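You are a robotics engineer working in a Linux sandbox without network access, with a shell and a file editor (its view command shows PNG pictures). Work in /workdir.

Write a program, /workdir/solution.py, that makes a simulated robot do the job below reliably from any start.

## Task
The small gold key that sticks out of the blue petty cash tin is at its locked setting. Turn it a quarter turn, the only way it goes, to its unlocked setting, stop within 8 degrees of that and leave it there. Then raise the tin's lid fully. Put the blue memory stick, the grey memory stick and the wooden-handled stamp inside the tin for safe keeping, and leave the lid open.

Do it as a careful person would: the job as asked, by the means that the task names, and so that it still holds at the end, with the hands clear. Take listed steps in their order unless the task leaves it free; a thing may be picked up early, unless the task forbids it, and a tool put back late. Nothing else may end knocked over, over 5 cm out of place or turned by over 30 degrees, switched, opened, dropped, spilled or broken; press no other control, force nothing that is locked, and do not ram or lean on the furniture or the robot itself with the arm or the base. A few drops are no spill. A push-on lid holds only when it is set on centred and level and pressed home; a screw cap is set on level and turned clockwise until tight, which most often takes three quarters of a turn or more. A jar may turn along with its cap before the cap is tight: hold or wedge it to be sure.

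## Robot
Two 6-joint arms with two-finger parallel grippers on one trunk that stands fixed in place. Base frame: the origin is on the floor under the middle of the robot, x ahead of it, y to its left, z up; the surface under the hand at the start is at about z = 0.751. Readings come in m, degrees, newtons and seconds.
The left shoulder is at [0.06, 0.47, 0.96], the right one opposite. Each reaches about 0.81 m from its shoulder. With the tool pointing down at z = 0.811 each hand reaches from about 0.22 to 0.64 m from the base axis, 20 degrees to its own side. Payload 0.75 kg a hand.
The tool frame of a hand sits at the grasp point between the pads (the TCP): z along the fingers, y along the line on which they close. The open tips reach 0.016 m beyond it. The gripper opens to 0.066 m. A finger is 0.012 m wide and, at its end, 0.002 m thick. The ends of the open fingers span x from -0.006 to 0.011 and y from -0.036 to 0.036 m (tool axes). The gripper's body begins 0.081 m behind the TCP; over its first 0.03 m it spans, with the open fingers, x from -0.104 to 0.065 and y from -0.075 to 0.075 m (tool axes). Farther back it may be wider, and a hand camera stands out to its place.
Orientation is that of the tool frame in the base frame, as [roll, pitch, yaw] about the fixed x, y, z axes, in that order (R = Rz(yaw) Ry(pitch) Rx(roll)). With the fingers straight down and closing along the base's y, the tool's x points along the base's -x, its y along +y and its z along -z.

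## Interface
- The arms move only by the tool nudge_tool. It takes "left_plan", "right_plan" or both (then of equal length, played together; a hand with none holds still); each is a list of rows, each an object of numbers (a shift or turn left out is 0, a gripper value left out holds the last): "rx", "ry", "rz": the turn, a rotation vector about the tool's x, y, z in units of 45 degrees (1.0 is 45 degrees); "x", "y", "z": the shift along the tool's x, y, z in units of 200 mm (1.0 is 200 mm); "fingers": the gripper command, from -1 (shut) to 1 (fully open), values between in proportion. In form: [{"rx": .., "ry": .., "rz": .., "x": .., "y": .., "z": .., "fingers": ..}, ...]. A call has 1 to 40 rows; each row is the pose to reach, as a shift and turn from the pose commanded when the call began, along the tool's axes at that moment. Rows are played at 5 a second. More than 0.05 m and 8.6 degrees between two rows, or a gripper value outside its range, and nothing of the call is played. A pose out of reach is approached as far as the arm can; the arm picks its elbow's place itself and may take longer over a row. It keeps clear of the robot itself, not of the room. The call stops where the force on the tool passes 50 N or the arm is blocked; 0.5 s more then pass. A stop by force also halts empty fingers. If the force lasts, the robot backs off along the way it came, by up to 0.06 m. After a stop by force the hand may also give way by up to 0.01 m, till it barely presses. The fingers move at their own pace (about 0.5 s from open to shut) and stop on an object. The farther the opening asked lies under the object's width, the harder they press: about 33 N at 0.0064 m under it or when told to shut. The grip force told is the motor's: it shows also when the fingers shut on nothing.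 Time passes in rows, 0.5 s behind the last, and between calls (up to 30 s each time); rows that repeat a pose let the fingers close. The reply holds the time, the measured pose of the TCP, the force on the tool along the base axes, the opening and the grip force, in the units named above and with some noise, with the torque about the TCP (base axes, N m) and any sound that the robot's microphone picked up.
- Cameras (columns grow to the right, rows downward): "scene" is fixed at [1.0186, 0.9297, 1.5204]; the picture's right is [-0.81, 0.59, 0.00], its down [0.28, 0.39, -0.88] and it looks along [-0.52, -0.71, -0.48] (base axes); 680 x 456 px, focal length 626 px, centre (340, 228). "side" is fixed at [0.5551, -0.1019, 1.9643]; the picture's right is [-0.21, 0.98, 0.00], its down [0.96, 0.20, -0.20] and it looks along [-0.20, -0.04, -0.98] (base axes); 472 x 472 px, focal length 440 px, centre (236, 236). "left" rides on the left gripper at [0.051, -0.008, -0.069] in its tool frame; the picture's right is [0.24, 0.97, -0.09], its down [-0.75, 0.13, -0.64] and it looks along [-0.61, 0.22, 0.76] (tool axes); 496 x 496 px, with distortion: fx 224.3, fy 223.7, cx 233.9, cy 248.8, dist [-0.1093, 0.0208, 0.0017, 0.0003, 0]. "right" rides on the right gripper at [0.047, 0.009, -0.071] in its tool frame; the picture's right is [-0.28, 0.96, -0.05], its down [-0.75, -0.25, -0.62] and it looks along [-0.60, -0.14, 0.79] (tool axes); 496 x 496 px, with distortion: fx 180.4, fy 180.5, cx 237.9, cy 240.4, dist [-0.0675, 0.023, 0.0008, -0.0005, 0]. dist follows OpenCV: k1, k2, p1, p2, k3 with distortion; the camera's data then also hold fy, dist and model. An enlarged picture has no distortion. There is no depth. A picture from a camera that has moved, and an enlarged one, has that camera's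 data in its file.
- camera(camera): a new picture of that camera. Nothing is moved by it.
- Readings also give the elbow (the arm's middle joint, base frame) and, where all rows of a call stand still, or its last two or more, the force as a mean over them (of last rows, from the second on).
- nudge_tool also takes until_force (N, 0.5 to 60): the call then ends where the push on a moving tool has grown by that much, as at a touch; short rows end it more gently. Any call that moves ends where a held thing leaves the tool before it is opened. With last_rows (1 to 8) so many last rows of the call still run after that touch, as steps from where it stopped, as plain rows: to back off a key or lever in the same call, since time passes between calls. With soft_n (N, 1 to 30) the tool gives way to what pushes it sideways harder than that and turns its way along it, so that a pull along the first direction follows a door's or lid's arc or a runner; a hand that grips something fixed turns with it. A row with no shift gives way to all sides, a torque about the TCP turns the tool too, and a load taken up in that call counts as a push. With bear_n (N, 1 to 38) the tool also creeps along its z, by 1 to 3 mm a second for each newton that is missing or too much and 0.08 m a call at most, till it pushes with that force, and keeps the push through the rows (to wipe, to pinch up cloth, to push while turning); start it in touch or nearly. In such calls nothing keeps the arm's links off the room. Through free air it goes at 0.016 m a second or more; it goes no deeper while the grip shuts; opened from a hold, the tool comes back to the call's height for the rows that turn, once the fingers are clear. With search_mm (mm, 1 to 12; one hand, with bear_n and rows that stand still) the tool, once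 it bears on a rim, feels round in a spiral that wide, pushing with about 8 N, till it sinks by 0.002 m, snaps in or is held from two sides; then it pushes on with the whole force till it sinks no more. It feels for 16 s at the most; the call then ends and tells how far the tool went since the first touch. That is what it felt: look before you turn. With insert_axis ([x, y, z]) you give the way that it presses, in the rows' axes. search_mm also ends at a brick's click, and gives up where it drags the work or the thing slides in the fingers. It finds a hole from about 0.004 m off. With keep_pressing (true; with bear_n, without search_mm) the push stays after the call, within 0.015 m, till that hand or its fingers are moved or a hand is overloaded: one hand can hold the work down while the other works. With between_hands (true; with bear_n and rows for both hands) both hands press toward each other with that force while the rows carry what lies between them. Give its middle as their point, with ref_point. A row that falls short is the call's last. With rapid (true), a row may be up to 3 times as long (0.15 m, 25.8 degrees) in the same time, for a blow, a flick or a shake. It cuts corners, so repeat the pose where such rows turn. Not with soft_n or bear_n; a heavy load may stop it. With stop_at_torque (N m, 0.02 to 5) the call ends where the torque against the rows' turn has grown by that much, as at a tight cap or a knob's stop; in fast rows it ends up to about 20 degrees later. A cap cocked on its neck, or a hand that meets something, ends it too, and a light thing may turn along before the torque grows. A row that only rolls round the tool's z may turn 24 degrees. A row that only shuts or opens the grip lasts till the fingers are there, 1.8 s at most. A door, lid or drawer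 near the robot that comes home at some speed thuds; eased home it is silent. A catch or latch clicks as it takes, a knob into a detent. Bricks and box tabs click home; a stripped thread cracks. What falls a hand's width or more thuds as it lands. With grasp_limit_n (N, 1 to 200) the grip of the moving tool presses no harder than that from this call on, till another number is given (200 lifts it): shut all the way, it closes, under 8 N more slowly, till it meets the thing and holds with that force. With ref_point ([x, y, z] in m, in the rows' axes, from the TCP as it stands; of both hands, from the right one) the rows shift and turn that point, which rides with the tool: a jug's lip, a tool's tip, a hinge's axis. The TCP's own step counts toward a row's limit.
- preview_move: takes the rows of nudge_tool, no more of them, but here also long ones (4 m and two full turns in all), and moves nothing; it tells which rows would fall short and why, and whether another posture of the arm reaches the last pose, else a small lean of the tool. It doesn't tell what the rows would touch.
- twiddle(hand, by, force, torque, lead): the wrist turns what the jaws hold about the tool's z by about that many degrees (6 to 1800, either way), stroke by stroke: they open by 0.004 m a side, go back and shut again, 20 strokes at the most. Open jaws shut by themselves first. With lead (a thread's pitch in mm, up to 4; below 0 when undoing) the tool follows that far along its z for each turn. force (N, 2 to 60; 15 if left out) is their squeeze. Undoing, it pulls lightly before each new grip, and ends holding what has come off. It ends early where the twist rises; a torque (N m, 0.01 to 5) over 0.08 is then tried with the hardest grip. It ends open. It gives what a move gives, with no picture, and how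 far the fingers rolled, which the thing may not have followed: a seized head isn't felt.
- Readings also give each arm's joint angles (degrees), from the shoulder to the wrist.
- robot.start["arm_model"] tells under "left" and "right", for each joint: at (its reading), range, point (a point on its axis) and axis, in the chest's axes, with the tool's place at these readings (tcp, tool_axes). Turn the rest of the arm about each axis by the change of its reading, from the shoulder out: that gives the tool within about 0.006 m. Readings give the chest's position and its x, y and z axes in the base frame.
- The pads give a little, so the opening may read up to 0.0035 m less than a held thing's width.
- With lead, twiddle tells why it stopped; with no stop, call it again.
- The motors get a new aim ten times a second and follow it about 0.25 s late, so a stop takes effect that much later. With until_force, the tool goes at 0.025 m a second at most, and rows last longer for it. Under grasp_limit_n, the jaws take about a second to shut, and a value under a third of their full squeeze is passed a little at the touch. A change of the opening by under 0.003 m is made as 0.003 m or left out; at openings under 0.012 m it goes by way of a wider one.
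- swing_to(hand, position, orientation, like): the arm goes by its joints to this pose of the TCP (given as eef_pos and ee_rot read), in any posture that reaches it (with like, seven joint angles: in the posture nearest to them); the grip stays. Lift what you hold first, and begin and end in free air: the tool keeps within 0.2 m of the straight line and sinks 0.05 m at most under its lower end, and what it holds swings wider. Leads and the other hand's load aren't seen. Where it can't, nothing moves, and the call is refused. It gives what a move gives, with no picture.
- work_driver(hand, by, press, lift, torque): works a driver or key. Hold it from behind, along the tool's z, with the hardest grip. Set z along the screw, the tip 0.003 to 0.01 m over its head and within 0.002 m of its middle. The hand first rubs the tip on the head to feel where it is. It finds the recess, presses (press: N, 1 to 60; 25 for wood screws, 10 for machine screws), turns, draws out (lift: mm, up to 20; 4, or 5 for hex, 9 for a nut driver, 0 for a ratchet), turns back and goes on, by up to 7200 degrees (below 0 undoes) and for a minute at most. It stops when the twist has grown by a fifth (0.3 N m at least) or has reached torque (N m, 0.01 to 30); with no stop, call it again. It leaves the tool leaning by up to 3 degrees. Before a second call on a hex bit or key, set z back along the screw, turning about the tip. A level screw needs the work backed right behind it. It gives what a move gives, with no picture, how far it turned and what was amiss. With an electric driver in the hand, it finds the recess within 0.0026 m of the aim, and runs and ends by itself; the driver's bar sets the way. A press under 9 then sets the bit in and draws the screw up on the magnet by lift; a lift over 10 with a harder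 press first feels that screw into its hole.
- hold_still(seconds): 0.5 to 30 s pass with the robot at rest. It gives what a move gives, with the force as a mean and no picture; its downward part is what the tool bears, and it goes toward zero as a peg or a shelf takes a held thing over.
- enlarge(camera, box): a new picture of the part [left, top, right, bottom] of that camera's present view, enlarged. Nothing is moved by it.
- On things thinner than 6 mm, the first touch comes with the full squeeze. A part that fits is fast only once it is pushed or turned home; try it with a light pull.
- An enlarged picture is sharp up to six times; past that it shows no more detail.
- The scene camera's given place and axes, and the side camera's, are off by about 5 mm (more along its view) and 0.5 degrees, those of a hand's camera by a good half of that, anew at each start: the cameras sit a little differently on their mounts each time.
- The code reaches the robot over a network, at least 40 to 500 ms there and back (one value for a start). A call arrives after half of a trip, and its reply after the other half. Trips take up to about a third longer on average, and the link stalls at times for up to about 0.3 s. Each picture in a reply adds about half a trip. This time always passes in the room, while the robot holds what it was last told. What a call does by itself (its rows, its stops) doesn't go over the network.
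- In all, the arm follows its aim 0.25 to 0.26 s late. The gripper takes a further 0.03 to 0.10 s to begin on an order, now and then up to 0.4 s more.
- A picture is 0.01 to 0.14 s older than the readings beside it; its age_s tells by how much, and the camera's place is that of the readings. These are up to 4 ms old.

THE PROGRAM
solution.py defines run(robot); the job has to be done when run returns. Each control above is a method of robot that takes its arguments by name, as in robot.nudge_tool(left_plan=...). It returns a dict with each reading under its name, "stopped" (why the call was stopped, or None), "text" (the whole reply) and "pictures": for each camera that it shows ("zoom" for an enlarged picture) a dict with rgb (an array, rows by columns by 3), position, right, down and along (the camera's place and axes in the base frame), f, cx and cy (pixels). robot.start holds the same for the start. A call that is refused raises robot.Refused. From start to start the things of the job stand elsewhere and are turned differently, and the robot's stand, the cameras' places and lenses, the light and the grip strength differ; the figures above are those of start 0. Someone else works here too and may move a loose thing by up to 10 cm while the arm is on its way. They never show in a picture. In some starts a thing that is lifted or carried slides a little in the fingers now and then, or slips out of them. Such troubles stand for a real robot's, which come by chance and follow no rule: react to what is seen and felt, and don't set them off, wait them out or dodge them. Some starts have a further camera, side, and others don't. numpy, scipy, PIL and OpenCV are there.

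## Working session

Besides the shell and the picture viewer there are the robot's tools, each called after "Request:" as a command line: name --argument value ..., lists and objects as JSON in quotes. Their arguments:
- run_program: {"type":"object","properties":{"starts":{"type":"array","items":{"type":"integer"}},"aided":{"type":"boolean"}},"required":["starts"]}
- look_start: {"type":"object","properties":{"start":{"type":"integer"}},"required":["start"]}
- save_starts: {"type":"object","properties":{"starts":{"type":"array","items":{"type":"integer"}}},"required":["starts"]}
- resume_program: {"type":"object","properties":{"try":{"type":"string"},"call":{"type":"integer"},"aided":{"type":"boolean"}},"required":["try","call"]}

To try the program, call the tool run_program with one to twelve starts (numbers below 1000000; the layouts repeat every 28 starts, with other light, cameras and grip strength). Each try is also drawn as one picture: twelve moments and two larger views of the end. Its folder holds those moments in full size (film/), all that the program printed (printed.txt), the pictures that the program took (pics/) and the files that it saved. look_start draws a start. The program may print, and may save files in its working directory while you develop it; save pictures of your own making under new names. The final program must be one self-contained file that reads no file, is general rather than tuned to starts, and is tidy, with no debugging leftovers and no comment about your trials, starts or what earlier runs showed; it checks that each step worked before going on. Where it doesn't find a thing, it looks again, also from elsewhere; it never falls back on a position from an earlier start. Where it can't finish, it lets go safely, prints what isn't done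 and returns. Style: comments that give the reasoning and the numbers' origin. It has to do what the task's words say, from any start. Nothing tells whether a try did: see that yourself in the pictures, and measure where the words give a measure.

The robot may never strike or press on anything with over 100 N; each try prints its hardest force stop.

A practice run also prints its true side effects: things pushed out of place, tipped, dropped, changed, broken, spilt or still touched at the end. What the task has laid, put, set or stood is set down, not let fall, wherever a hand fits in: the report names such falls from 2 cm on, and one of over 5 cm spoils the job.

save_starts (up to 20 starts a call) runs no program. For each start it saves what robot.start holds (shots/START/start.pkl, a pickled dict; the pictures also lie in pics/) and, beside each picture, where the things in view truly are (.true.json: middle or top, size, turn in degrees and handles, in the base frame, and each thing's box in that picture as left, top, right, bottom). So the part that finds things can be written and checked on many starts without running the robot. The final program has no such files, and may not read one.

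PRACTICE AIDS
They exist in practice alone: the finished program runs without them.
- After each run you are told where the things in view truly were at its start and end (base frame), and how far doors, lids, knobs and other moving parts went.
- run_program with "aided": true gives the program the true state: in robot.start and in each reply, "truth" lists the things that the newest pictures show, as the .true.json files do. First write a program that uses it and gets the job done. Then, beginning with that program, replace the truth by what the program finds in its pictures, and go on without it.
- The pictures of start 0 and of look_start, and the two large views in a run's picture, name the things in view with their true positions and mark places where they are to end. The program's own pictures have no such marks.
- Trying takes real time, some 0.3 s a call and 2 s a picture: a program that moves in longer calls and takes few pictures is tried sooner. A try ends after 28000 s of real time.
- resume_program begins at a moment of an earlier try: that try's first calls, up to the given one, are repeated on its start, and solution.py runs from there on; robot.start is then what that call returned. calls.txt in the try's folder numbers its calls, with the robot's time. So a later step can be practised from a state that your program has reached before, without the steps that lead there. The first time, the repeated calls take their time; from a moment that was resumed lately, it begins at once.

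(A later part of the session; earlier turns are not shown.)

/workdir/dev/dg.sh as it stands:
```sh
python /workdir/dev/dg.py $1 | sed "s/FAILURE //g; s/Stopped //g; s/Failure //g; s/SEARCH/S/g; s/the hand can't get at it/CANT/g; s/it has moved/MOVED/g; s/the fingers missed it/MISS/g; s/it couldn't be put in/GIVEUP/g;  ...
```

Request:
run_program --starts '[122,123,124,125,126,127,128,129,130]'

```text
start 122: the program ran to its end; ended at 173 s after 109 calls; force stops 0; side effects: none; picture: runs/053_start122/film.png
truly, at the start (base frame, m): petty cash tin lock middle [0.495, 0.023, 0.89], turned to 0.0 degrees (shut 0.0, open 90.0); petty cash tin lid middle [0.487, -0.047, 0.932], turned to -0.0 degrees (shut 0.0, open 105.0); backup memory stick middle [0.402, 0.119, 0.756], turned 86.0 degrees; archive memory stick middle [0.65, 0.137, 0.756], turned 95.0 degrees; petty cash tin middle [0.487, -0.05, 0.882], turned 174.0 degrees; paid stamp middle [0.354, 0.209, 0.791], turned 55.0 degrees; petty cash key middle [0.496, 0.041, 0.889], turned 174.0 degrees; ream of paper middle [0.482, -0.067, 0.83], turned -179.0 degrees
truly, at the end (base frame, m): petty cash tin lock middle [0.498, 0.019, 0.888], turned to 90.0 degrees (shut 0.0, open 90.0); petty cash tin lid middle [0.473, -0.183, 0.99], turned to 105.0 degrees (shut 0.0, open 105.0); backup memory stick middle [0.492, -0.055, 0.865], turned -125.0 degrees; cash box top [0.488, -0.054, 0.86], turned 174.0 degrees; archive memory stick middle [0.47, -0.088, 0.866], turned 41.0 degrees; petty cash tin middle [0.488, -0.054, 0.882], turned 174.0 degrees; paid stamp middle [0.414, -0.043, 0.901], turned 55.0 degrees; petty cash key middle [0.498, 0.037, 0.889], turned 3.0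 degrees; coin middle [0.482, -0.023, 0.861], turned -93.0 degrees; coin middle [0.408, -0.014, 0.861], turned 1.0 degrees; coin middle [0.526, -0.033, 0.861], turned -139.0 degrees; coin middle [0.571, -0.033, 0.861], turned 174.0 degrees; lid middle [0.791, 0.208, 0.962], turned 97.0 degrees; coin middle [0.438, -0.07, 0.861], turned -170.0 degrees; coin middle [0.482, -0.082, 0.861], turned 143.0 degrees; coin middle [0.525, -0.08, 0.861], turned 96.0 degrees
truly, parts that move: petty cash tin lock turns from 0 (shut) to 90 (open) degrees: 0 at the start, 0 to 90 on the way, 90 at the end; petty cash tin lid turns from 0 (shut) to 105 (open) degrees: -0 at the start, -0 to 105 on the way, 105 at the end; calculator divide key slides from 0 (shut) to 2 (open) mm: -0 at the start, -0 to -0 on the way, -0 at the end; calculator power-off key slides from 0 (shut) to 2 (open) mm: -0 at the start, -0 to -0 on the way, -0 at the end; calculator memory plus key slides from 0 (shut) to 2 (open) mm: -0 at the start, -0 to -0 on the way, -0 at the end; calculator root key slides from 0 (shut) to 2 (open) mm: -0 at the start, -0 to -0 on the way, -0 at the end; calculator times key slides from 0 (shut) to 2 (open) mm: -0 at the start, -0 to -0 on the way, -0 at the end

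start 123: the program ran to its end; ended at 183 s after 120 calls; force stops 0; side effects: none; picture: runs/053_start123/film.png
truly, at the start (base frame, m): petty cash tin lock middle [0.512, 0.084, 0.89], turned to 0.0 degrees (shut 0.0, open 90.0); petty cash tin lid middle [0.513, 0.013, 0.932], turned to -0.0 degrees (shut 0.0, open 105.0); backup memory stick middle [0.409, 0.17, 0.756], turned 95.0 degrees; archive memory stick middle [0.69, 0.196, 0.756], turned 93.0 degrees; petty cash tin middle [0.513, 0.011, 0.882], turned -178.0 degrees; paid stamp middle [0.394, 0.252, 0.791], turned -56.0 degrees; petty cash key middle [0.51, 0.102, 0.888], turned -178.0 degrees; laptop lid middle [0.521, -0.614, 0.877], turned to 116.3 degrees (shut 0.0, open 116.0)
truly, at the end (base frame, m): petty cash tin lock middle [0.514, 0.082, 0.888], turned to 90.0 degrees (shut 0.0, open 90.0); petty cash tin lid middle [0.515, -0.121, 0.99], turned to 105.0 degrees (shut 0.0, open 105.0); backup memory stick middle [0.491, -0.022, 0.865], turned 133.0 degrees; archive memory stick middle [0.55, 0.005, 0.865], turned 66.0 degrees; petty cash tin middle [0.513, 0.009, 0.882], turned -179.0 degrees; paid stamp middle [0.443, 0.001, 0.9], turned -109.0 degrees; petty cash key middle [0.512, 0.1, 0.888], turned 7.0 degrees; coin middle [0.465, -0.014, 0.861], turned -163.0 degrees; coin middle [0.51, -0.018, 0.861], turned 150.0 degrees; ream of paper middle [0.517, -0.029, 0.83], turned -177.0 degrees; laptop lid middle [0.521, -0.614, 0.877], turned to 116.3 degrees (shut 0.0, open 116.0); ream of paper middle [0.517, -0.028, 0.778], turned -179.0 degrees; lid middle [0.878, 0.279, 0.962], turned 104.0 degrees
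truly, parts that move: petty cash tin lock turns from 0 (shut) to 90 (open) degrees: 0 at the start, 0 to 90 on the way, 90 at the end; petty cash tin lid turns from 0 (shut) to 105 (open) degrees: -0 at the start, -0 to 105 on the way, 105 at the end; laptop lid turns from 0 (shut) to 116 (open) degrees: 116.3 at the start, 116.3 to 116.3 on the way, 116.3 at the end

start 124: the program ran to its end; ended at 177 s after 116 calls; force stops 0; side effects: none; picture: runs/053_start124/film.png
truly, at the start (base frame, m): petty cash tin lock middle [0.412, 0.358, 0.883], turned to 0.0 degrees (shut 0.0, open 90.0); petty cash tin lid middle [0.461, 0.307, 0.925], turned to -0.0 degrees (shut 0.0, open 105.0); backup memory stick middle [0.283, 0.383, 0.749], turned 130.0 degrees; archive memory stick middle [0.492, 0.542, 0.749], turned 123.0 degrees; petty cash tin middle [0.463, 0.305, 0.875], turned -136.0 degrees; paid stamp middle [0.232, 0.331, 0.784], turned -33.0 degrees; petty cash key middle [0.399, 0.37, 0.881], turned -136.0 degrees; lid middle [0.532, 0.71, 0.955], turned 160.0 degrees; ream of paper middle [0.466, 0.285, 0.823], turned -139.0 degrees
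truly, at the end (base frame, m): petty cash tin lock middle [0.42, 0.352, 0.881], turned to 90.0 degrees (shut 0.0, open 90.0); petty cash tin lid middle [0.56, 0.204, 0.983], turned to 105.0 degrees (shut 0.0, open 105.0); backup memory stick middle [0.493, 0.284, 0.859], turned -93.0 degrees; archive memory stick middle [0.489, 0.317, 0.858], turned -113.0 degrees; petty cash tin middle [0.47, 0.298, 0.875], turned -136.0 degrees; paid stamp middle [0.418, 0.245, 0.894], turned -66.0 degrees; petty cash key middle [0.407, 0.364, 0.881], turned 45.0 degrees; ream of paper middle [0.466, 0.285, 0.823], turned -139.0 degrees; coin middle [0.541, 0.328, 0.854], turned 99.0 degrees; lid middle [0.532, 0.71, 0.955], turned 160.0 degrees; ream of paper middle [0.466, 0.285, 0.771], turned -141.0 degrees; water bottle middle [0.532, 0.71, 0.851], turned 160.0 degrees
truly, parts that move: petty cash tin lock turns from 0 (shut) to 90 (open) degrees: 0 at the start, 0 to 90 on the way, 90 at the end; petty cash tin lid turns from 0 (shut) to 105 (open) degrees: -0 at the start, -0 to 105 on the way, 105 at the end; calculator divide key slides from 0 (shut) to 2 (open) mm: -0 at the start, -0 to -0 on the way, -0 at the end; calculator power-off key slides from 0 (shut) to 2 (open) mm: -0 at the start, -0 to -0 on the way, -0 at the end; calculator times key slides from 0 (shut) to 2 (open) mm: -0 at the start, -0 to -0 on the way, -0 at the end; calculator root key slides from 0 (shut) to 2 (open) mm: -0 at the start, -0 to -0 on the way, -0 at the end; calculator memory plus key slides from 0 (shut) to 2 (open) mm: -0 at the start, -0 to -0 on the way, -0 at the end

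start 125: the program ran to its end; ended at 183 s after 114 calls; force stops 0; side effects: none; picture: runs/053_start125/film.png
truly, at the start (base frame, m): petty cash tin lock middle [0.41, -0.001, 0.89], turned to 0.0 degrees (shut 0.0, open 90.0); petty cash tin lid middle [0.404, -0.072, 0.932], turned to -0.0 degrees (shut 0.0, open 105.0); backup memory stick middle [0.318, 0.102, 0.756], turned 84.0 degrees; archive memory stick middle [0.629, 0.105, 0.756], turned 88.0 degrees; petty cash tin middle [0.404, -0.074, 0.882], turned 176.0 degrees; paid stamp middle [0.317, 0.167, 0.791], turned 91.0 degrees; petty cash key middle [0.411, 0.017, 0.889], turned 176.0 degrees; ream of paper middle [0.433, -0.098, 0.83], turned -180.0 degrees; ream of paper middle [0.433, -0.098, 0.778], turned 178.0 degrees
truly, at the end (base frame, m): petty cash tin lock middle [0.41, -0.011, 0.888], turned to 90.0 degrees (shut 0.0, open 90.0); petty cash tin lid middle [0.394, -0.214, 0.99], turned to 105.0 degrees (shut 0.0, open 105.0); backup memory stick middle [0.417, -0.099, 0.866], turned -130.0 degrees; cash box top [0.403, -0.084, 0.86], turned 176.0 degrees; archive memory stick middle [0.388, -0.122, 0.866], turned 32.0 degrees; petty cash tin middle [0.403, -0.084, 0.882], turned 176.0 degrees; paid stamp middle [0.333, -0.069, 0.9], turned 124.0 degrees; petty cash key middle [0.41, 0.007, 0.889], turned 7.0 degrees; coin middle [0.398, -0.053, 0.861], turned -90.0 degrees; coin middle [0.366, -0.055, 0.861], turned -43.0 degrees; coin middle [0.442, -0.061, 0.861], turned -137.0 degrees; coin middle [0.486, -0.059, 0.861], turned 176.0 degrees; coin middle [0.354, -0.102, 0.861], turned -168.0 degrees; coin middle [0.397, -0.11, 0.861], turned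 144.0 degrees; coin middle [0.322, -0.104, 0.861], turned -121.0 degrees; coin middle [0.442, -0.108, 0.861], turned 98.0 degrees
truly, parts that move: petty cash tin lock turns from 0 (shut) to 90 (open) degrees: 0 at the start, 0 to 90 on the way, 90 at the end; petty cash tin lid turns from 0 (shut) to 105 (open) degrees: -0 at the start, -0 to 105 on the way, 105 at the end; calculator power-off key slides from 0 (shut) to 2 (open) mm: -0 at the start, -0 to -0 on the way, -0 at the end; calculator divide key slides from 0 (shut) to 2 (open) mm: -0 at the start, -0 to -0 on the way, -0 at the end; calculator memory plus key slides from 0 (shut) to 2 (open) mm: -0 at the start, -0 to -0 on the way, -0 at the end; calculator memory minus key slides from 0 (shut) to 2 (open) mm: -0 at the start, -0 to -0 on the way, -0 at the end; calculator times key slides from 0 (shut) to 2 (open) mm: -0 at the start, -0 to -0 on the way, -0 at the end

start 126: the program ran to its end; ended at 195 s after 123 calls; force stops 0; side effects: none; picture: runs/053_start126/film.png
truly, at the start (base frame, m): petty cash tin lock middle [0.545, 0.105, 0.884], turned to 0.0 degrees (shut 0.0, open 90.0); petty cash tin lid middle [0.546, 0.034, 0.926], turned to -0.0 degrees (shut 0.0, open 105.0); backup memory stick middle [0.408, 0.184, 0.75], turned 91.0 degrees; archive memory stick middle [0.674, 0.204, 0.75], turned 92.0 degrees; petty cash tin middle [0.546, 0.032, 0.876], turned -178.0 degrees; paid stamp middle [0.334, 0.037, 0.785], turned -59.0 degrees; petty cash key middle [0.544, 0.123, 0.882], turned -178.0 degrees; laptop lid middle [0.581, -0.588, 0.871], turned to 116.3 degrees (shut 0.0, open 116.0)
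truly, at the end (base frame, m): petty cash tin lock middle [0.547, 0.1, 0.882], turned to 90.0 degrees (shut 0.0, open 90.0); petty cash tin lid middle [0.55, -0.104, 0.984], turned to 105.0 degrees (shut 0.0, open 105.0); backup memory stick middle [0.554, 0.02, 0.859], turned 36.0 degrees; cash box top [0.547, 0.026, 0.854], turned -179.0 degrees; archive memory stick middle [0.536, -0.004, 0.859], turned 49.0 degrees; petty cash tin middle [0.547, 0.026, 0.876], turned -179.0 degrees; paid stamp middle [0.474, 0.023, 0.895], turned -91.0 degrees; petty cash key middle [0.545, 0.117, 0.882], turned 177.0 degrees; coin middle [0.462, 0.054, 0.855], turned 9.0 degrees; coin middle [0.5, 0.003, 0.855], turned -163.0 degrees; coin middle [0.588, 0.005, 0.855], turned 103.0 degrees; coin middle [0.62, 0.0, 0.855], turned 56.0 degrees; ream of paper middle [0.535, -0.004, 0.824], turned -173.0 degrees; ream of paper middle [0.535, -0.004, 0.772], turned -175.0 degrees; laptop lid middle [0.581, -0.588, 0.871], turned to 116.3 degrees (shut 0.0, open 116.0); lid middle [0.913, 0.314, 0.956], turned 129.0 degrees
truly, parts that move: petty cash tin lock turns from 0 (shut) to 90 (open) degrees: 0 at the start, 0 to 90 on the way, 90 at the end; petty cash tin lid turns from 0 (shut) to 105 (open) degrees: -0 at the start, -0 to 105 on the way, 105 at the end; laptop lid turns from 0 (shut) to 116 (open) degrees: 116.3 at the start, 116.3 to 116.3 on the way, 116.3 at the end; calculator divide key slides from 0 (shut) to 2 (open) mm: -0 at the start, -0 to -0 on the way, -0 at the end; calculator power-off key slides from 0 (shut) to 2 (open) mm: -0 at the start, -0 to -0 on the way, -0 at the end; calculator times key slides from 0 (shut) to 2 (open) mm: -0 at the start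, -0 to -0 on the way, -0 at the end; calculator root key slides from 0 (shut) to 2 (open) mm: -0 at the start, -0 to -0 on the way, -0 at the end

start 127: the program ran to its end; ended at 194 s after 117 calls; force stops 0; side effects: none; picture: runs/053_start127/film.png
truly, at the start (base frame, m): petty cash tin lock middle [0.465, 0.04, 0.881], turned to 0.0 degrees (shut 0.0, open 90.0); petty cash tin lid middle [0.466, -0.031, 0.922], turned to -0.0 degrees (shut 0.0, open 105.0); backup memory stick middle [0.368, 0.129, 0.746], turned 90.0 degrees; archive memory stick middle [0.647, 0.129, 0.746], turned 85.0 degrees; petty cash tin middle [0.466, -0.033, 0.873], turned -179.0 degrees; paid stamp middle [0.401, 0.188, 0.781], turned 136.0 degrees; petty cash key middle [0.464, 0.058, 0.879], turned -179.0 degrees; ream of paper middle [0.482, -0.063, 0.82], turned -179.0 degrees
truly, at the end (base frame, m): petty cash tin lock middle [0.465, 0.037, 0.878], turned to 90.0 degrees (shut 0.0, open 90.0); petty cash tin lid middle [0.466, -0.166, 0.98], turned to 105.0 degrees (shut 0.0, open 105.0); backup memory stick middle [0.466, -0.052, 0.856], turned 62.0 degrees; cash box top [0.464, -0.036, 0.85], turned -179.0 degrees; archive memory stick middle [0.465, -0.023, 0.859], turned 22.0 degrees; petty cash tin middle [0.464, -0.036, 0.873], turned -179.0 degrees; paid stamp middle [0.391, -0.039, 0.891], turned 115.0 degrees; petty cash key middle [0.463, 0.055, 0.879], turned 5.0 degrees; coin middle [0.38, -0.007, 0.851], turned 9.0 degrees; coin middle [0.5, -0.011, 0.851], turned -132.0 degrees; coin middle [0.545, -0.005, 0.851], turned -179.0 degrees; coin middle [0.417, -0.059, 0.851], turned -163.0 degrees; coin middle [0.461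, -0.064, 0.851], turned 150.0 degrees; coin middle [0.385, -0.064, 0.851], turned -116.0 degrees; coin middle [0.506, -0.058, 0.851], turned 102.0 degrees; coin middle [0.537, -0.062, 0.851], turned 56.0 degrees
truly, parts that move: petty cash tin lock turns from 0 (shut) to 90 (open) degrees: 0 at the start, 0 to 90 on the way, 90 at the end; petty cash tin lid turns from 0 (shut) to 105 (open) degrees: -0 at the start, -0 to 105 on the way, 105 at the end; calculator power-off key slides from 0 (shut) to 2 (open) mm: -0 at the start, -0 to -0 on the way, -0 at the end; calculator divide key slides from 0 (shut) to 2 (open) mm: -0 at the start, -0 to -0 on the way, -0 at the end; calculator times key slides from 0 (shut) to 2 (open) mm: -0 at the start, -0 to -0 on the way, -0 at the end

start 128: the program ran to its end; ended at 169 s after 117 calls; force stops 0; side effects: none; picture: runs/053_start128/film.png
truly, at the start (base frame, m): petty cash tin lock middle [0.483, 0.082, 0.888], turned to 0.0 degrees (shut 0.0, open 90.0); petty cash tin lid middle [0.488, 0.011, 0.93], turned to -0.0 degrees (shut 0.0, open 105.0); backup memory stick middle [0.406, 0.17, 0.753], turned 94.0 degrees; archive memory stick middle [0.649, 0.183, 0.753], turned 95.0 degrees; petty cash tin middle [0.488, 0.009, 0.88], turned -176.0 degrees; paid stamp middle [0.311, 0.247, 0.788], turned -73.0 degrees; petty cash key middle [0.481, 0.1, 0.886], turned -176.0 degrees; laptop lid middle [0.519, -0.597, 0.875], turned to 116.3 degrees (shut 0.0, open 116.0)
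truly, at the end (base frame, m): petty cash tin lock middle [0.481, 0.08, 0.886], turned to 90.0 degrees (shut 0.0, open 90.0); petty cash tin lid middle [0.496, -0.123, 0.988], turned to 105.0 degrees (shut 0.0, open 105.0); backup memory stick middle [0.487, -0.008, 0.864], turned 66.0 degrees; cash box top [0.485, 0.007, 0.857], turned -175.0 degrees; archive memory stick middle [0.534, 0.007, 0.863], turned 66.0 degrees; petty cash tin middle [0.485, 0.007, 0.88], turned -175.0 degrees; paid stamp middle [0.413, 0.001, 0.899], turned -110.0 degrees; petty cash key middle [0.477, 0.098, 0.886], turned 12.0 degrees; coin middle [0.485, -0.022, 0.859], turned 153.0 degrees; coin middle [0.528, -0.013, 0.859], turned 106.0 degrees; ream of paper middle [0.503, -0.011, 0.827], turned -176.0 degrees; laptop lid middle [0.519, -0.597, 0.875], turned to 116.3 degrees (shut 0.0, open 116.0); ream of paper middle [0.503, -0.011, 0.775], turned -178.0 degrees; lid middle [0.814, 0.255, 0.959], turned 121.0 degrees
truly, parts that move: petty cash tin lock turns from 0 (shut) to 90 (open) degrees: 0 at the start, 0 to 90 on the way, 90 at the end; petty cash tin lid turns from 0 (shut) to 105 (open) degrees: -0 at the start, -0 to 105 on the way, 105 at the end; laptop lid turns from 0 (shut) to 116 (open) degrees: 116.3 at the start, 116.3 to 116.3 on the way, 116.3 at the end

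start 129: the program ran to its end; ended at 166 s after 110 calls; force stops 0; side effects: none; picture: runs/053_start129/film.png
truly, at the start (base frame, m): petty cash tin lock middle [0.509, 0.072, 0.881], turned to 0.0 degrees (shut 0.0, open 90.0); petty cash tin lid middle [0.52, 0.002, 0.922], turned to -0.0 degrees (shut 0.0, open 105.0); backup memory stick middle [0.397, 0.161, 0.746], turned 99.0 degrees; archive memory stick middle [0.699, 0.2, 0.746], turned 100.0 degrees; petty cash tin middle [0.52, -0.001, 0.873], turned -171.0 degrees; paid stamp middle [0.315, 0.114, 0.781], turned -1.0 degrees; petty cash key middle [0.506, 0.089, 0.879], turned -171.0 degrees; laptop lid middle [0.583, -0.622, 0.868], turned to 116.3 degrees (shut 0.0, open 116.0)
truly, at the end (base frame, m): petty cash tin lock middle [0.513, 0.07, 0.878], turned to 90.0 degrees (shut 0.0, open 90.0); petty cash tin lid middle [0.539, -0.132, 0.98], turned to 105.0 degrees (shut 0.0, open 105.0); backup memory stick middle [0.525, -0.02, 0.856], turned -117.0 degrees; archive memory stick middle [0.557, -0.002, 0.856], turned 86.0 degrees; petty cash tin middle [0.521, -0.003, 0.873], turned -172.0 degrees; paid stamp middle [0.448, -0.015, 0.891], turned -56.0 degrees; petty cash key middle [0.509, 0.087, 0.879], turned 14.0 degrees; coin middle [0.446, -0.042, 0.851], turned -109.0 degrees; ream of paper middle [0.537, -0.038, 0.82], turned -173.0 degrees; lid middle [0.825, 0.125, 0.952], turned 122.0 degrees; ream of paper middle [0.537, -0.038, 0.768], turned -175.0 degrees; laptop lid middle [0.583, -0.622, 0.868], turned to 116.3 degrees (shut 0.0, open 116.0)
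truly, parts that move: petty cash tin lock turns from 0 (shut) to 90 (open) degrees: 0 at the start, 0 to 90 on the way, 90 at the end; petty cash tin lid turns from 0 (shut) to 105 (open) degrees: -0 at the start, -0 to 105 on the way, 105 at the end; laptop lid turns from 0 (shut) to 116 (open) degrees: 116.3 at the start, 116.3 to 116.3 on the way, 116.3 at the end; calculator divide key slides from 0 (shut) to 2 (open) mm: -0 at the start, -0 to -0 on the way, -0 at the end; calculator power-off key slides from 0 (shut) to 2 (open) mm: -0 at the start, -0 to -0 on the way, -0 at the end; calculator root key slides from 0 (shut) to 2 (open) mm: -0 at the start, -0 to -0 on the way, -0 at the end

start 130: the program ran to its end; ended at 199 s after 131 calls; force stops 0; side effects: none; picture: runs/053_start130/film.png
truly, at the start (base frame, m): petty cash tin lock middle [0.525, -0.349, 0.894], turned to 0.0 degrees (shut 0.0, open 90.0); petty cash tin lid middle [0.52, -0.42, 0.936], turned to -0.0 degrees (shut 0.0, open 105.0); backup memory stick middle [0.447, -0.249, 0.759], turned 85.0 degrees; archive memory stick middle [0.697, -0.294, 0.759], turned 89.0 degrees; petty cash tin middle [0.52, -0.422, 0.886], turned 176.0 degrees; paid stamp middle [0.371, -0.281, 0.794], turned -124.0 degrees; petty cash key middle [0.526, -0.331, 0.892], turned 176.0 degrees
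truly, at the end (base frame, m): petty cash tin lock middle [0.522, -0.37, 0.892], turned to 90.0 degrees (shut 0.0, open 90.0); petty cash tin lid middle [0.529, -0.573, 0.994], turned to 105.0 degrees (shut 0.0, open 105.0); backup memory stick middle [0.523, -0.442, 0.867], turned -86.0 degrees; cash box top [0.524, -0.443, 0.863], turned -178.0 degrees; archive memory stick middle [0.585, -0.443, 0.868], turned 5.0 degrees; petty cash tin middle [0.524, -0.443, 0.886], turned -178.0 degrees; paid stamp middle [0.454, -0.447, 0.904], turned -111.0 degrees; petty cash key middle [0.52, -0.352, 0.892], turned 176.0 degrees; coin middle [0.441, -0.414, 0.864], turned 10.0 degrees; coin middle [0.484, -0.418, 0.864], turned -37.0 degrees; coin middle [0.516, -0.412, 0.864], turned -84.0 degrees; coin middle [0.56, -0.416, 0.864], turned -131.0 degrees; coin middle [0.604, -0.409, 0.864], turned -178.0 degrees; coin middle [0.477, -0.466, 0.864], turned -162.0 degrees; coin middle [0.522, -0.474, 0.864], turned 151.0 degrees; coin middle [0.567, -0.462, 0.864], turned 104.0 degrees
truly, parts that move: petty cash tin lock turns from 0 (shut) to 90 (open) degrees: 0 at the start, 0 to 90 on the way, 90 at the end; petty cash tin lid turns from 0 (shut) to 105 (open) degrees: -0 at the start, -0 to 105 on the way, 105 at the end
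```

```bash
cd /workdir && wc -l src/*.py && grep -n "dbg\|is_blue in" src/*.py && awk 'length>120 {print FILENAME": "FNR": "length}' src/*.py; sh dev/dg.sh 053 | head -100
```

```text
  119 src/10_base.py
  133 src/20_view.py
  207 src/30_arm.py
  234 src/40_tin.py
  243 src/50_things.py
  755 src/60_job.py
 1691 total
src/50_things.py:167:        self.dbg = None
src/50_things.py:176:        self.dbg = score, (light[label].mean() - light[case].mean() if label.any() else 0), np.median(near.blue[case]), light[ground].std(), len(drawing), np.median(near.blue[ground]), is_blue, along, seen, brighter, bluer, case.sum()
src/50_things.py:185:        return (score + min(mark, 0.3)) * (fits and self.is_blue in (None, is_blue)), pose
src/50_things.py: 176: 234
start122 lowq(c2,0.51) K1 T.00 K44 T.35 K102 L9 w13 b2 b1 w17 P2 S g4 g1 w17 P6 s0 s0 w28 P1 K101 END t 173.3 calls 109 pics 26
start123 K7 T-.08 K51 T.28 K104 L8 w13 b1 b1 <43 MOVED> S b22 b12 w41 P2 g11 g1 w17 P3 s0 s0 w27 P0 K95 END t 183.3 calls 120 pics 28
start124 K5 T.22 K16 T-.02 K44 T.28 K103 L10 w12 b1 b0 w17 P1 S g2 g0 w17 P2 s0 s0 w27 P0 K96 END t 176.6 calls 116 pics 27
start125 K1 T-.05 K42 T.29 K101 L8 w12 b1 b1 w17 P1 g7 g0 w17 P8 s0 s0 w27 P0 K100 END t 182.4 calls 114 pics 25
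start126 K1 T.21 K3 T-.06 K54 T.34 K102 L9 w13 b0 b0 w17 P1 g13 g1 w17 P14 s0 s0 w27 P0 K100 END t 194.8 calls 123 pics 26
start127 K4 T.24 K6 T.01 K45 T.28 K102 L9 w13 b1 b1 w17 P1 g4 g1 w17 P13 s0 s0 w27 P1 K101 END t 193.6 calls 117 pics 26
start128 K2 T-.10 K44 T.35 K102 L9 w13 b1 b1 w17 P1 S g6 g1 w17 P2 S S s0 s0 w26 P0 K101 END t 168.7 calls 117 pics 28
start129 lowq(c2,0.48) K5 T-.05 K46 T.27 K102 L9 w13 b1 b0 w17 P1 g5 g2 w17 P9 s0 s0 w27 P0 K100 END t 166.3 calls 110 pics 25
start130 K0 T-.13 K36 T.36 K94 L9 w12 b1 b0 w17 P1 g10 g7 <78 MOVED> S g26 g27 w53 P2 s0 s0 w28 P0 lowq(c116,0.46) K87 END t 199.3 calls 131 pics 29
```

```bash
cd /workdir && cat src/10_base.py src/20_view.py
```

```text
"""Unlock the petty cash tin, raise its lid and put two memory sticks and a stamp into it.

Lengths are in metres and angles in degrees. The sizes of the things and of the fingers are
measured ones; where anything stands is found anew from the pictures.
"""
import copy
import itertools
import warnings
from contextlib import suppress
from functools import partial

import cv2
import numpy as np
from scipy import ndimage
from scipy.optimize import minimize
from scipy.spatial.distance import cdist
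from scipy.spatial.transform import Rotation

X, Y, UP = np.eye(3)


class Failure(Exception):
    """A step could not be done."""


class Hopeless(Failure):
    """Every way of doing a step has been tried."""


class Stopped(Failure):
    """A move ended early: the arm met something, or lost what it held."""


# ---------------------------------------------------------------- geometry

def unit(v):
    v = np.asarray(v, float)
    return v / np.linalg.norm(v)


def turn(vector):
    """The rotation matrix of a rotation vector."""
    return cv2.Rodrigues(np.radians(np.asarray(vector, float)))[0]


def rot(axis, angle):
    return turn(unit(axis) * angle)


def rotvec(R):
    return np.degrees(cv2.Rodrigues(np.ascontiguousarray(R))[0].ravel())


def frame(z, x):
    """Axes with the given z, and x as near to the given one as it can be."""
    z = unit(z)
    x = unit(np.asarray(x, float) - z * np.dot(x, z))
    return np.column_stack([x, np.cross(z, x), z])


def heading(v):
    return np.degrees(np.arctan2(v[1], v[0]))


def wrap(angle, period=360.0):
    return (angle + period / 2) % period - period / 2


def box_corners(low, high):
    return np.array([[x, y, z] for x in (low[0], high[0]) for y in (low[1], high[1])
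                     for z in (low[2], high[2])], float)


def box_distance(points, low, high):
    """How far points lie outside a box; below zero inside it."""
    beyond = np.maximum(low - points, points - high)
    return np.linalg.norm(np.maximum(beyond, 0), axis=-1) + np.minimum(beyond.max(-1), 0)


def crosses(start, ends, low, high):
    """Which of the straight lines from a start to these ends pass through a box."""
    first, second = ((np.asarray(corner) - start) / (ends - start + 1e-12) for corner in (low, high))
    return np.minimum(first, second).max(-1).clip(0) < np.maximum(first, second).min(-1).clip(None, 1)


class Pose:
    """A place and axes; calling it takes points from its own axes to the outer ones."""

    def __init__(self, p, R):
        self.p, self.R = np.array(p, float), np.array(R, float)

    def __call__(self, points):
        return np.asarray(points, float) @ self.R.T + self.p

    def __mul__(self, other):
        return Pose(self(other.p), self.R @ other.R)

    def inverse(self):
        return Pose(-self.R.T @ self.p, self.R.T)

    def local(self, points):
        return (np.asarray(points, float) - self.p) @ self.R

    def shifted(self, by):
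        return Pose(self.p + by, self.R)

    def toward(self, other, part):
        return Pose(self.p + (other.p - self.p) * part,
                    turn(rotvec(other.R @ self.R.T) * part) @ self.R)

    def gap(self, other):
        """Distance and angle to another pose."""
        return np.linalg.norm(other.p - self.p), np.linalg.norm(rotvec(other.R @ self.R.T))


def level_pose(p, yaw):
    return Pose(p, rot(UP, yaw))


# ---------------------------------------------------------------- pictures

class View:
    """An undistorted picture with the pose of its camera (axes: right, down, along)."""

    def __init__(self, picture, kind, arm=None):
        self.kind, self.arm = kind, arm
        self.rgb = np.array(picture["rgb"], np.float32)
        self.height, self.width = self.rgb.shape[:2]
        self.f, self.centre = picture["f"], np.array([picture["cx"], picture["cy"]]) - 0.5
        u, _, vt = np.linalg.svd(np.column_stack([picture[k] for k in ("right", "down", "along")]))
        self.pose = self.mount = Pose(picture["position"], u @ vt)
        if kind == "hand":
            self.read_q, self.opening, self.tool = arm.read_q, arm.width, arm.reading
            self.mount = arm.reading.inverse() * self.pose
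        self.hidden = np.zeros((self.height, self.width), bool)
        # Desk, paper and walls are grey or white, so the commonest hue among the bright,
        # pale pixels is the camera's colour cast.
        few = self.rgb[::4, ::4].reshape(-1, 3) + 1
        pale = few[(few.max(1) < 1.5 * few.min(1)) & (few.mean(1) > 70) & (few.max(1) < 252)]
        if len(pale) > 200:
            self.rgb /= np.median(pale / pale.mean(1, keepdims=True), axis=0)
        self.light = np.log(self.rgb.mean(2) + 20)
        r, g, b = np.moveaxis(cv2.GaussianBlur(self.rgb, (0, 0), 0.8), 2, 0)
        # Ratios don't change with the light; the 20 keeps the grain of dark parts out.
        self.blue = (b - np.maximum(r, g)) / (b + 20)
        self.warm = (r - b) / (r + 20)
        self.cool = 0.7 * np.log((b + 20) / (r + 20))  # tells the blue stick from the tin, which is redder

    def project(self, points):
        local = self.pose.local(points)
        return local[..., :2] / np.maximum(local[..., 2:], 0.005) * self.f + self.centre

    def ray(self, pixels):
        flat = (np.asarray(pixels, float) - self.centre) / self.f
        return np.concatenate([flat, np.ones(flat.shape[:-1] + (1,))], -1) @ self.pose.R.T

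    def on_level(self, pixels, z):
        """Where the rays of these pixels meet the level plane at height z."""
        ray = self.ray(pixels)
        return self.pose.p + ray * (z - self.pose.p[2]) / np.minimum(ray[..., 2:], -1e-3)

    def scale(self, point):
        """Pixels per metre at a point."""
        return self.f / max(self.pose.local(point)[2], 0.005)

    def shows(self, pixels, margin=1):
        x, y = pixels[..., 0], pixels[..., 1]
        inside = (x >= margin) & (y >= margin) & (x < self.width - margin) & (y < self.height - margin)
        return inside & ~self.hidden[np.clip(y, 0, self.height - 1).astype(int),
                                     np.clip(x, 0, self.width - 1).astype(int)]

    def paint(self, *solids):
        """Convex solids, each given by its corners, painted over each other with 1, 2, 3 and so on."""
        canvas = np.zeros((self.height, self.width), np.uint8)
        for number, corners in enumerate(solids, 1):
            hull = cv2.convexHull(np.clip(self.project(corners), -1e4, 1e4).astype(np.float32))
            cv2.fillConvexPoly(canvas, np.round(hull * 8).astype(np.int32), number, shift=3)
        return canvas

    def cover(self, *solids):
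        return self.paint(*solids) > 0

    def closeup(self, point, radius):
        """What the camera would show if it were turned toward a point, at one pixel a millimetre."""
        near, way = copy.copy(self), point - self.pose.p
        near.pose, near.f = Pose(self.pose.p, frame(way, self.pose.R[:, 0])), 1000 * np.linalg.norm(way)
        near.height = near.width = int(2000 * radius)
        near.centre = np.full(2, near.width / 2)
        pixels = self.project(self.pose.p + near.ray(np.indices((near.width, near.height)).T))
        for channel in ("light", "blue", "warm", "cool"):
            setattr(near, channel, sample(getattr(self, channel), pixels))
        near.hidden = ~self.shows(pixels)
        return near


def sample(image, pixels):
    return ndimage.map_coordinates(image, [pixels[..., 1], pixels[..., 0]], order=1, mode="nearest")


def shading(image, mask):
    """The smooth part of an image, from the pixels of a mask."""
    total, weight = (cv2.GaussianBlur(np.float32(part), (0, 0), 12) for part in (image * mask, mask))
    return total / (weight + 1e-6)


def grow(mask, by):
    """A mask widened (or, below zero, narrowed) by so many pixels."""
    size = 2 * int(round(abs(by))) + 1
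    disc = cv2.getStructuringElement(cv2.MORPH_ELLIPSE, (size, size))
    return (cv2.dilate if by > 0 else cv2.erode)(mask.astype(np.uint8), disc) > 0


def blobs(mask, least):
    """The connected parts of a mask that have at least so many pixels, largest first."""
    count, labels, stats, _ = cv2.connectedComponentsWithStats(mask.astype(np.uint8))
    order = sorted(range(1, count), key=lambda i: -stats[i, cv2.CC_STAT_AREA])
    return [labels == i for i in order if stats[i, cv2.CC_STAT_AREA] >= least]


def pixels_of(mask):
    return np.argwhere(mask)[:, ::-1].astype(float)


def outline(view, pose, corners, spacing):
    """Points of a convex solid (in its own axes) along its outline, and the outward normals."""
    pixels = view.project(pose(corners))
    order = cv2.convexHull(pixels.astype(np.float32), returnPoints=False).ravel()
    order = np.append(order, order[0])
    sides = np.diff(pixels[order], axis=0)
    lengths = np.linalg.norm(sides, axis=1) + 1e-9
    run = np.append(0, np.cumsum(lengths))
    at = np.linspace(0, run[-1], int(np.clip(run[-1] / spacing, 24, 500)), endpoint=False)
    i = np.searchsorted(run, at, side="right") - 1
    part = ((at - run[i]) / lengths[i])[:, None]
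    normals = sides[i] @ [[0, -1], [1, 0]] / lengths[i, None]
    normals *= np.sign(np.sum(normals * (pixels[order[i]] - pixels.mean(0)), axis=1))[:, None]
    return corners[order[i]] * (1 - part) + corners[order[i + 1]] * part, normals


def best_on_lines(score, steps, least):
    """Where the score peaks along each search line, nearer peaks first, and on which lines it does."""
    best = np.argmax(score * np.exp(-(steps / steps[-1]) ** 2), axis=1)
    peak = np.take_along_axis(score, best[:, None], 1)
    weight = np.maximum(score - 0.6 * peak, 0) * (np.abs(steps - steps[best, None]) < 2.1)
    return weight @ steps / (weight.sum(1) + 1e-9), peak[:, 0] > least


def jacobian(function, x, steps):
    base = function(x)
    return np.stack([(function(x + d) - base) / d.sum() for d in np.diag(steps)], -1)
```

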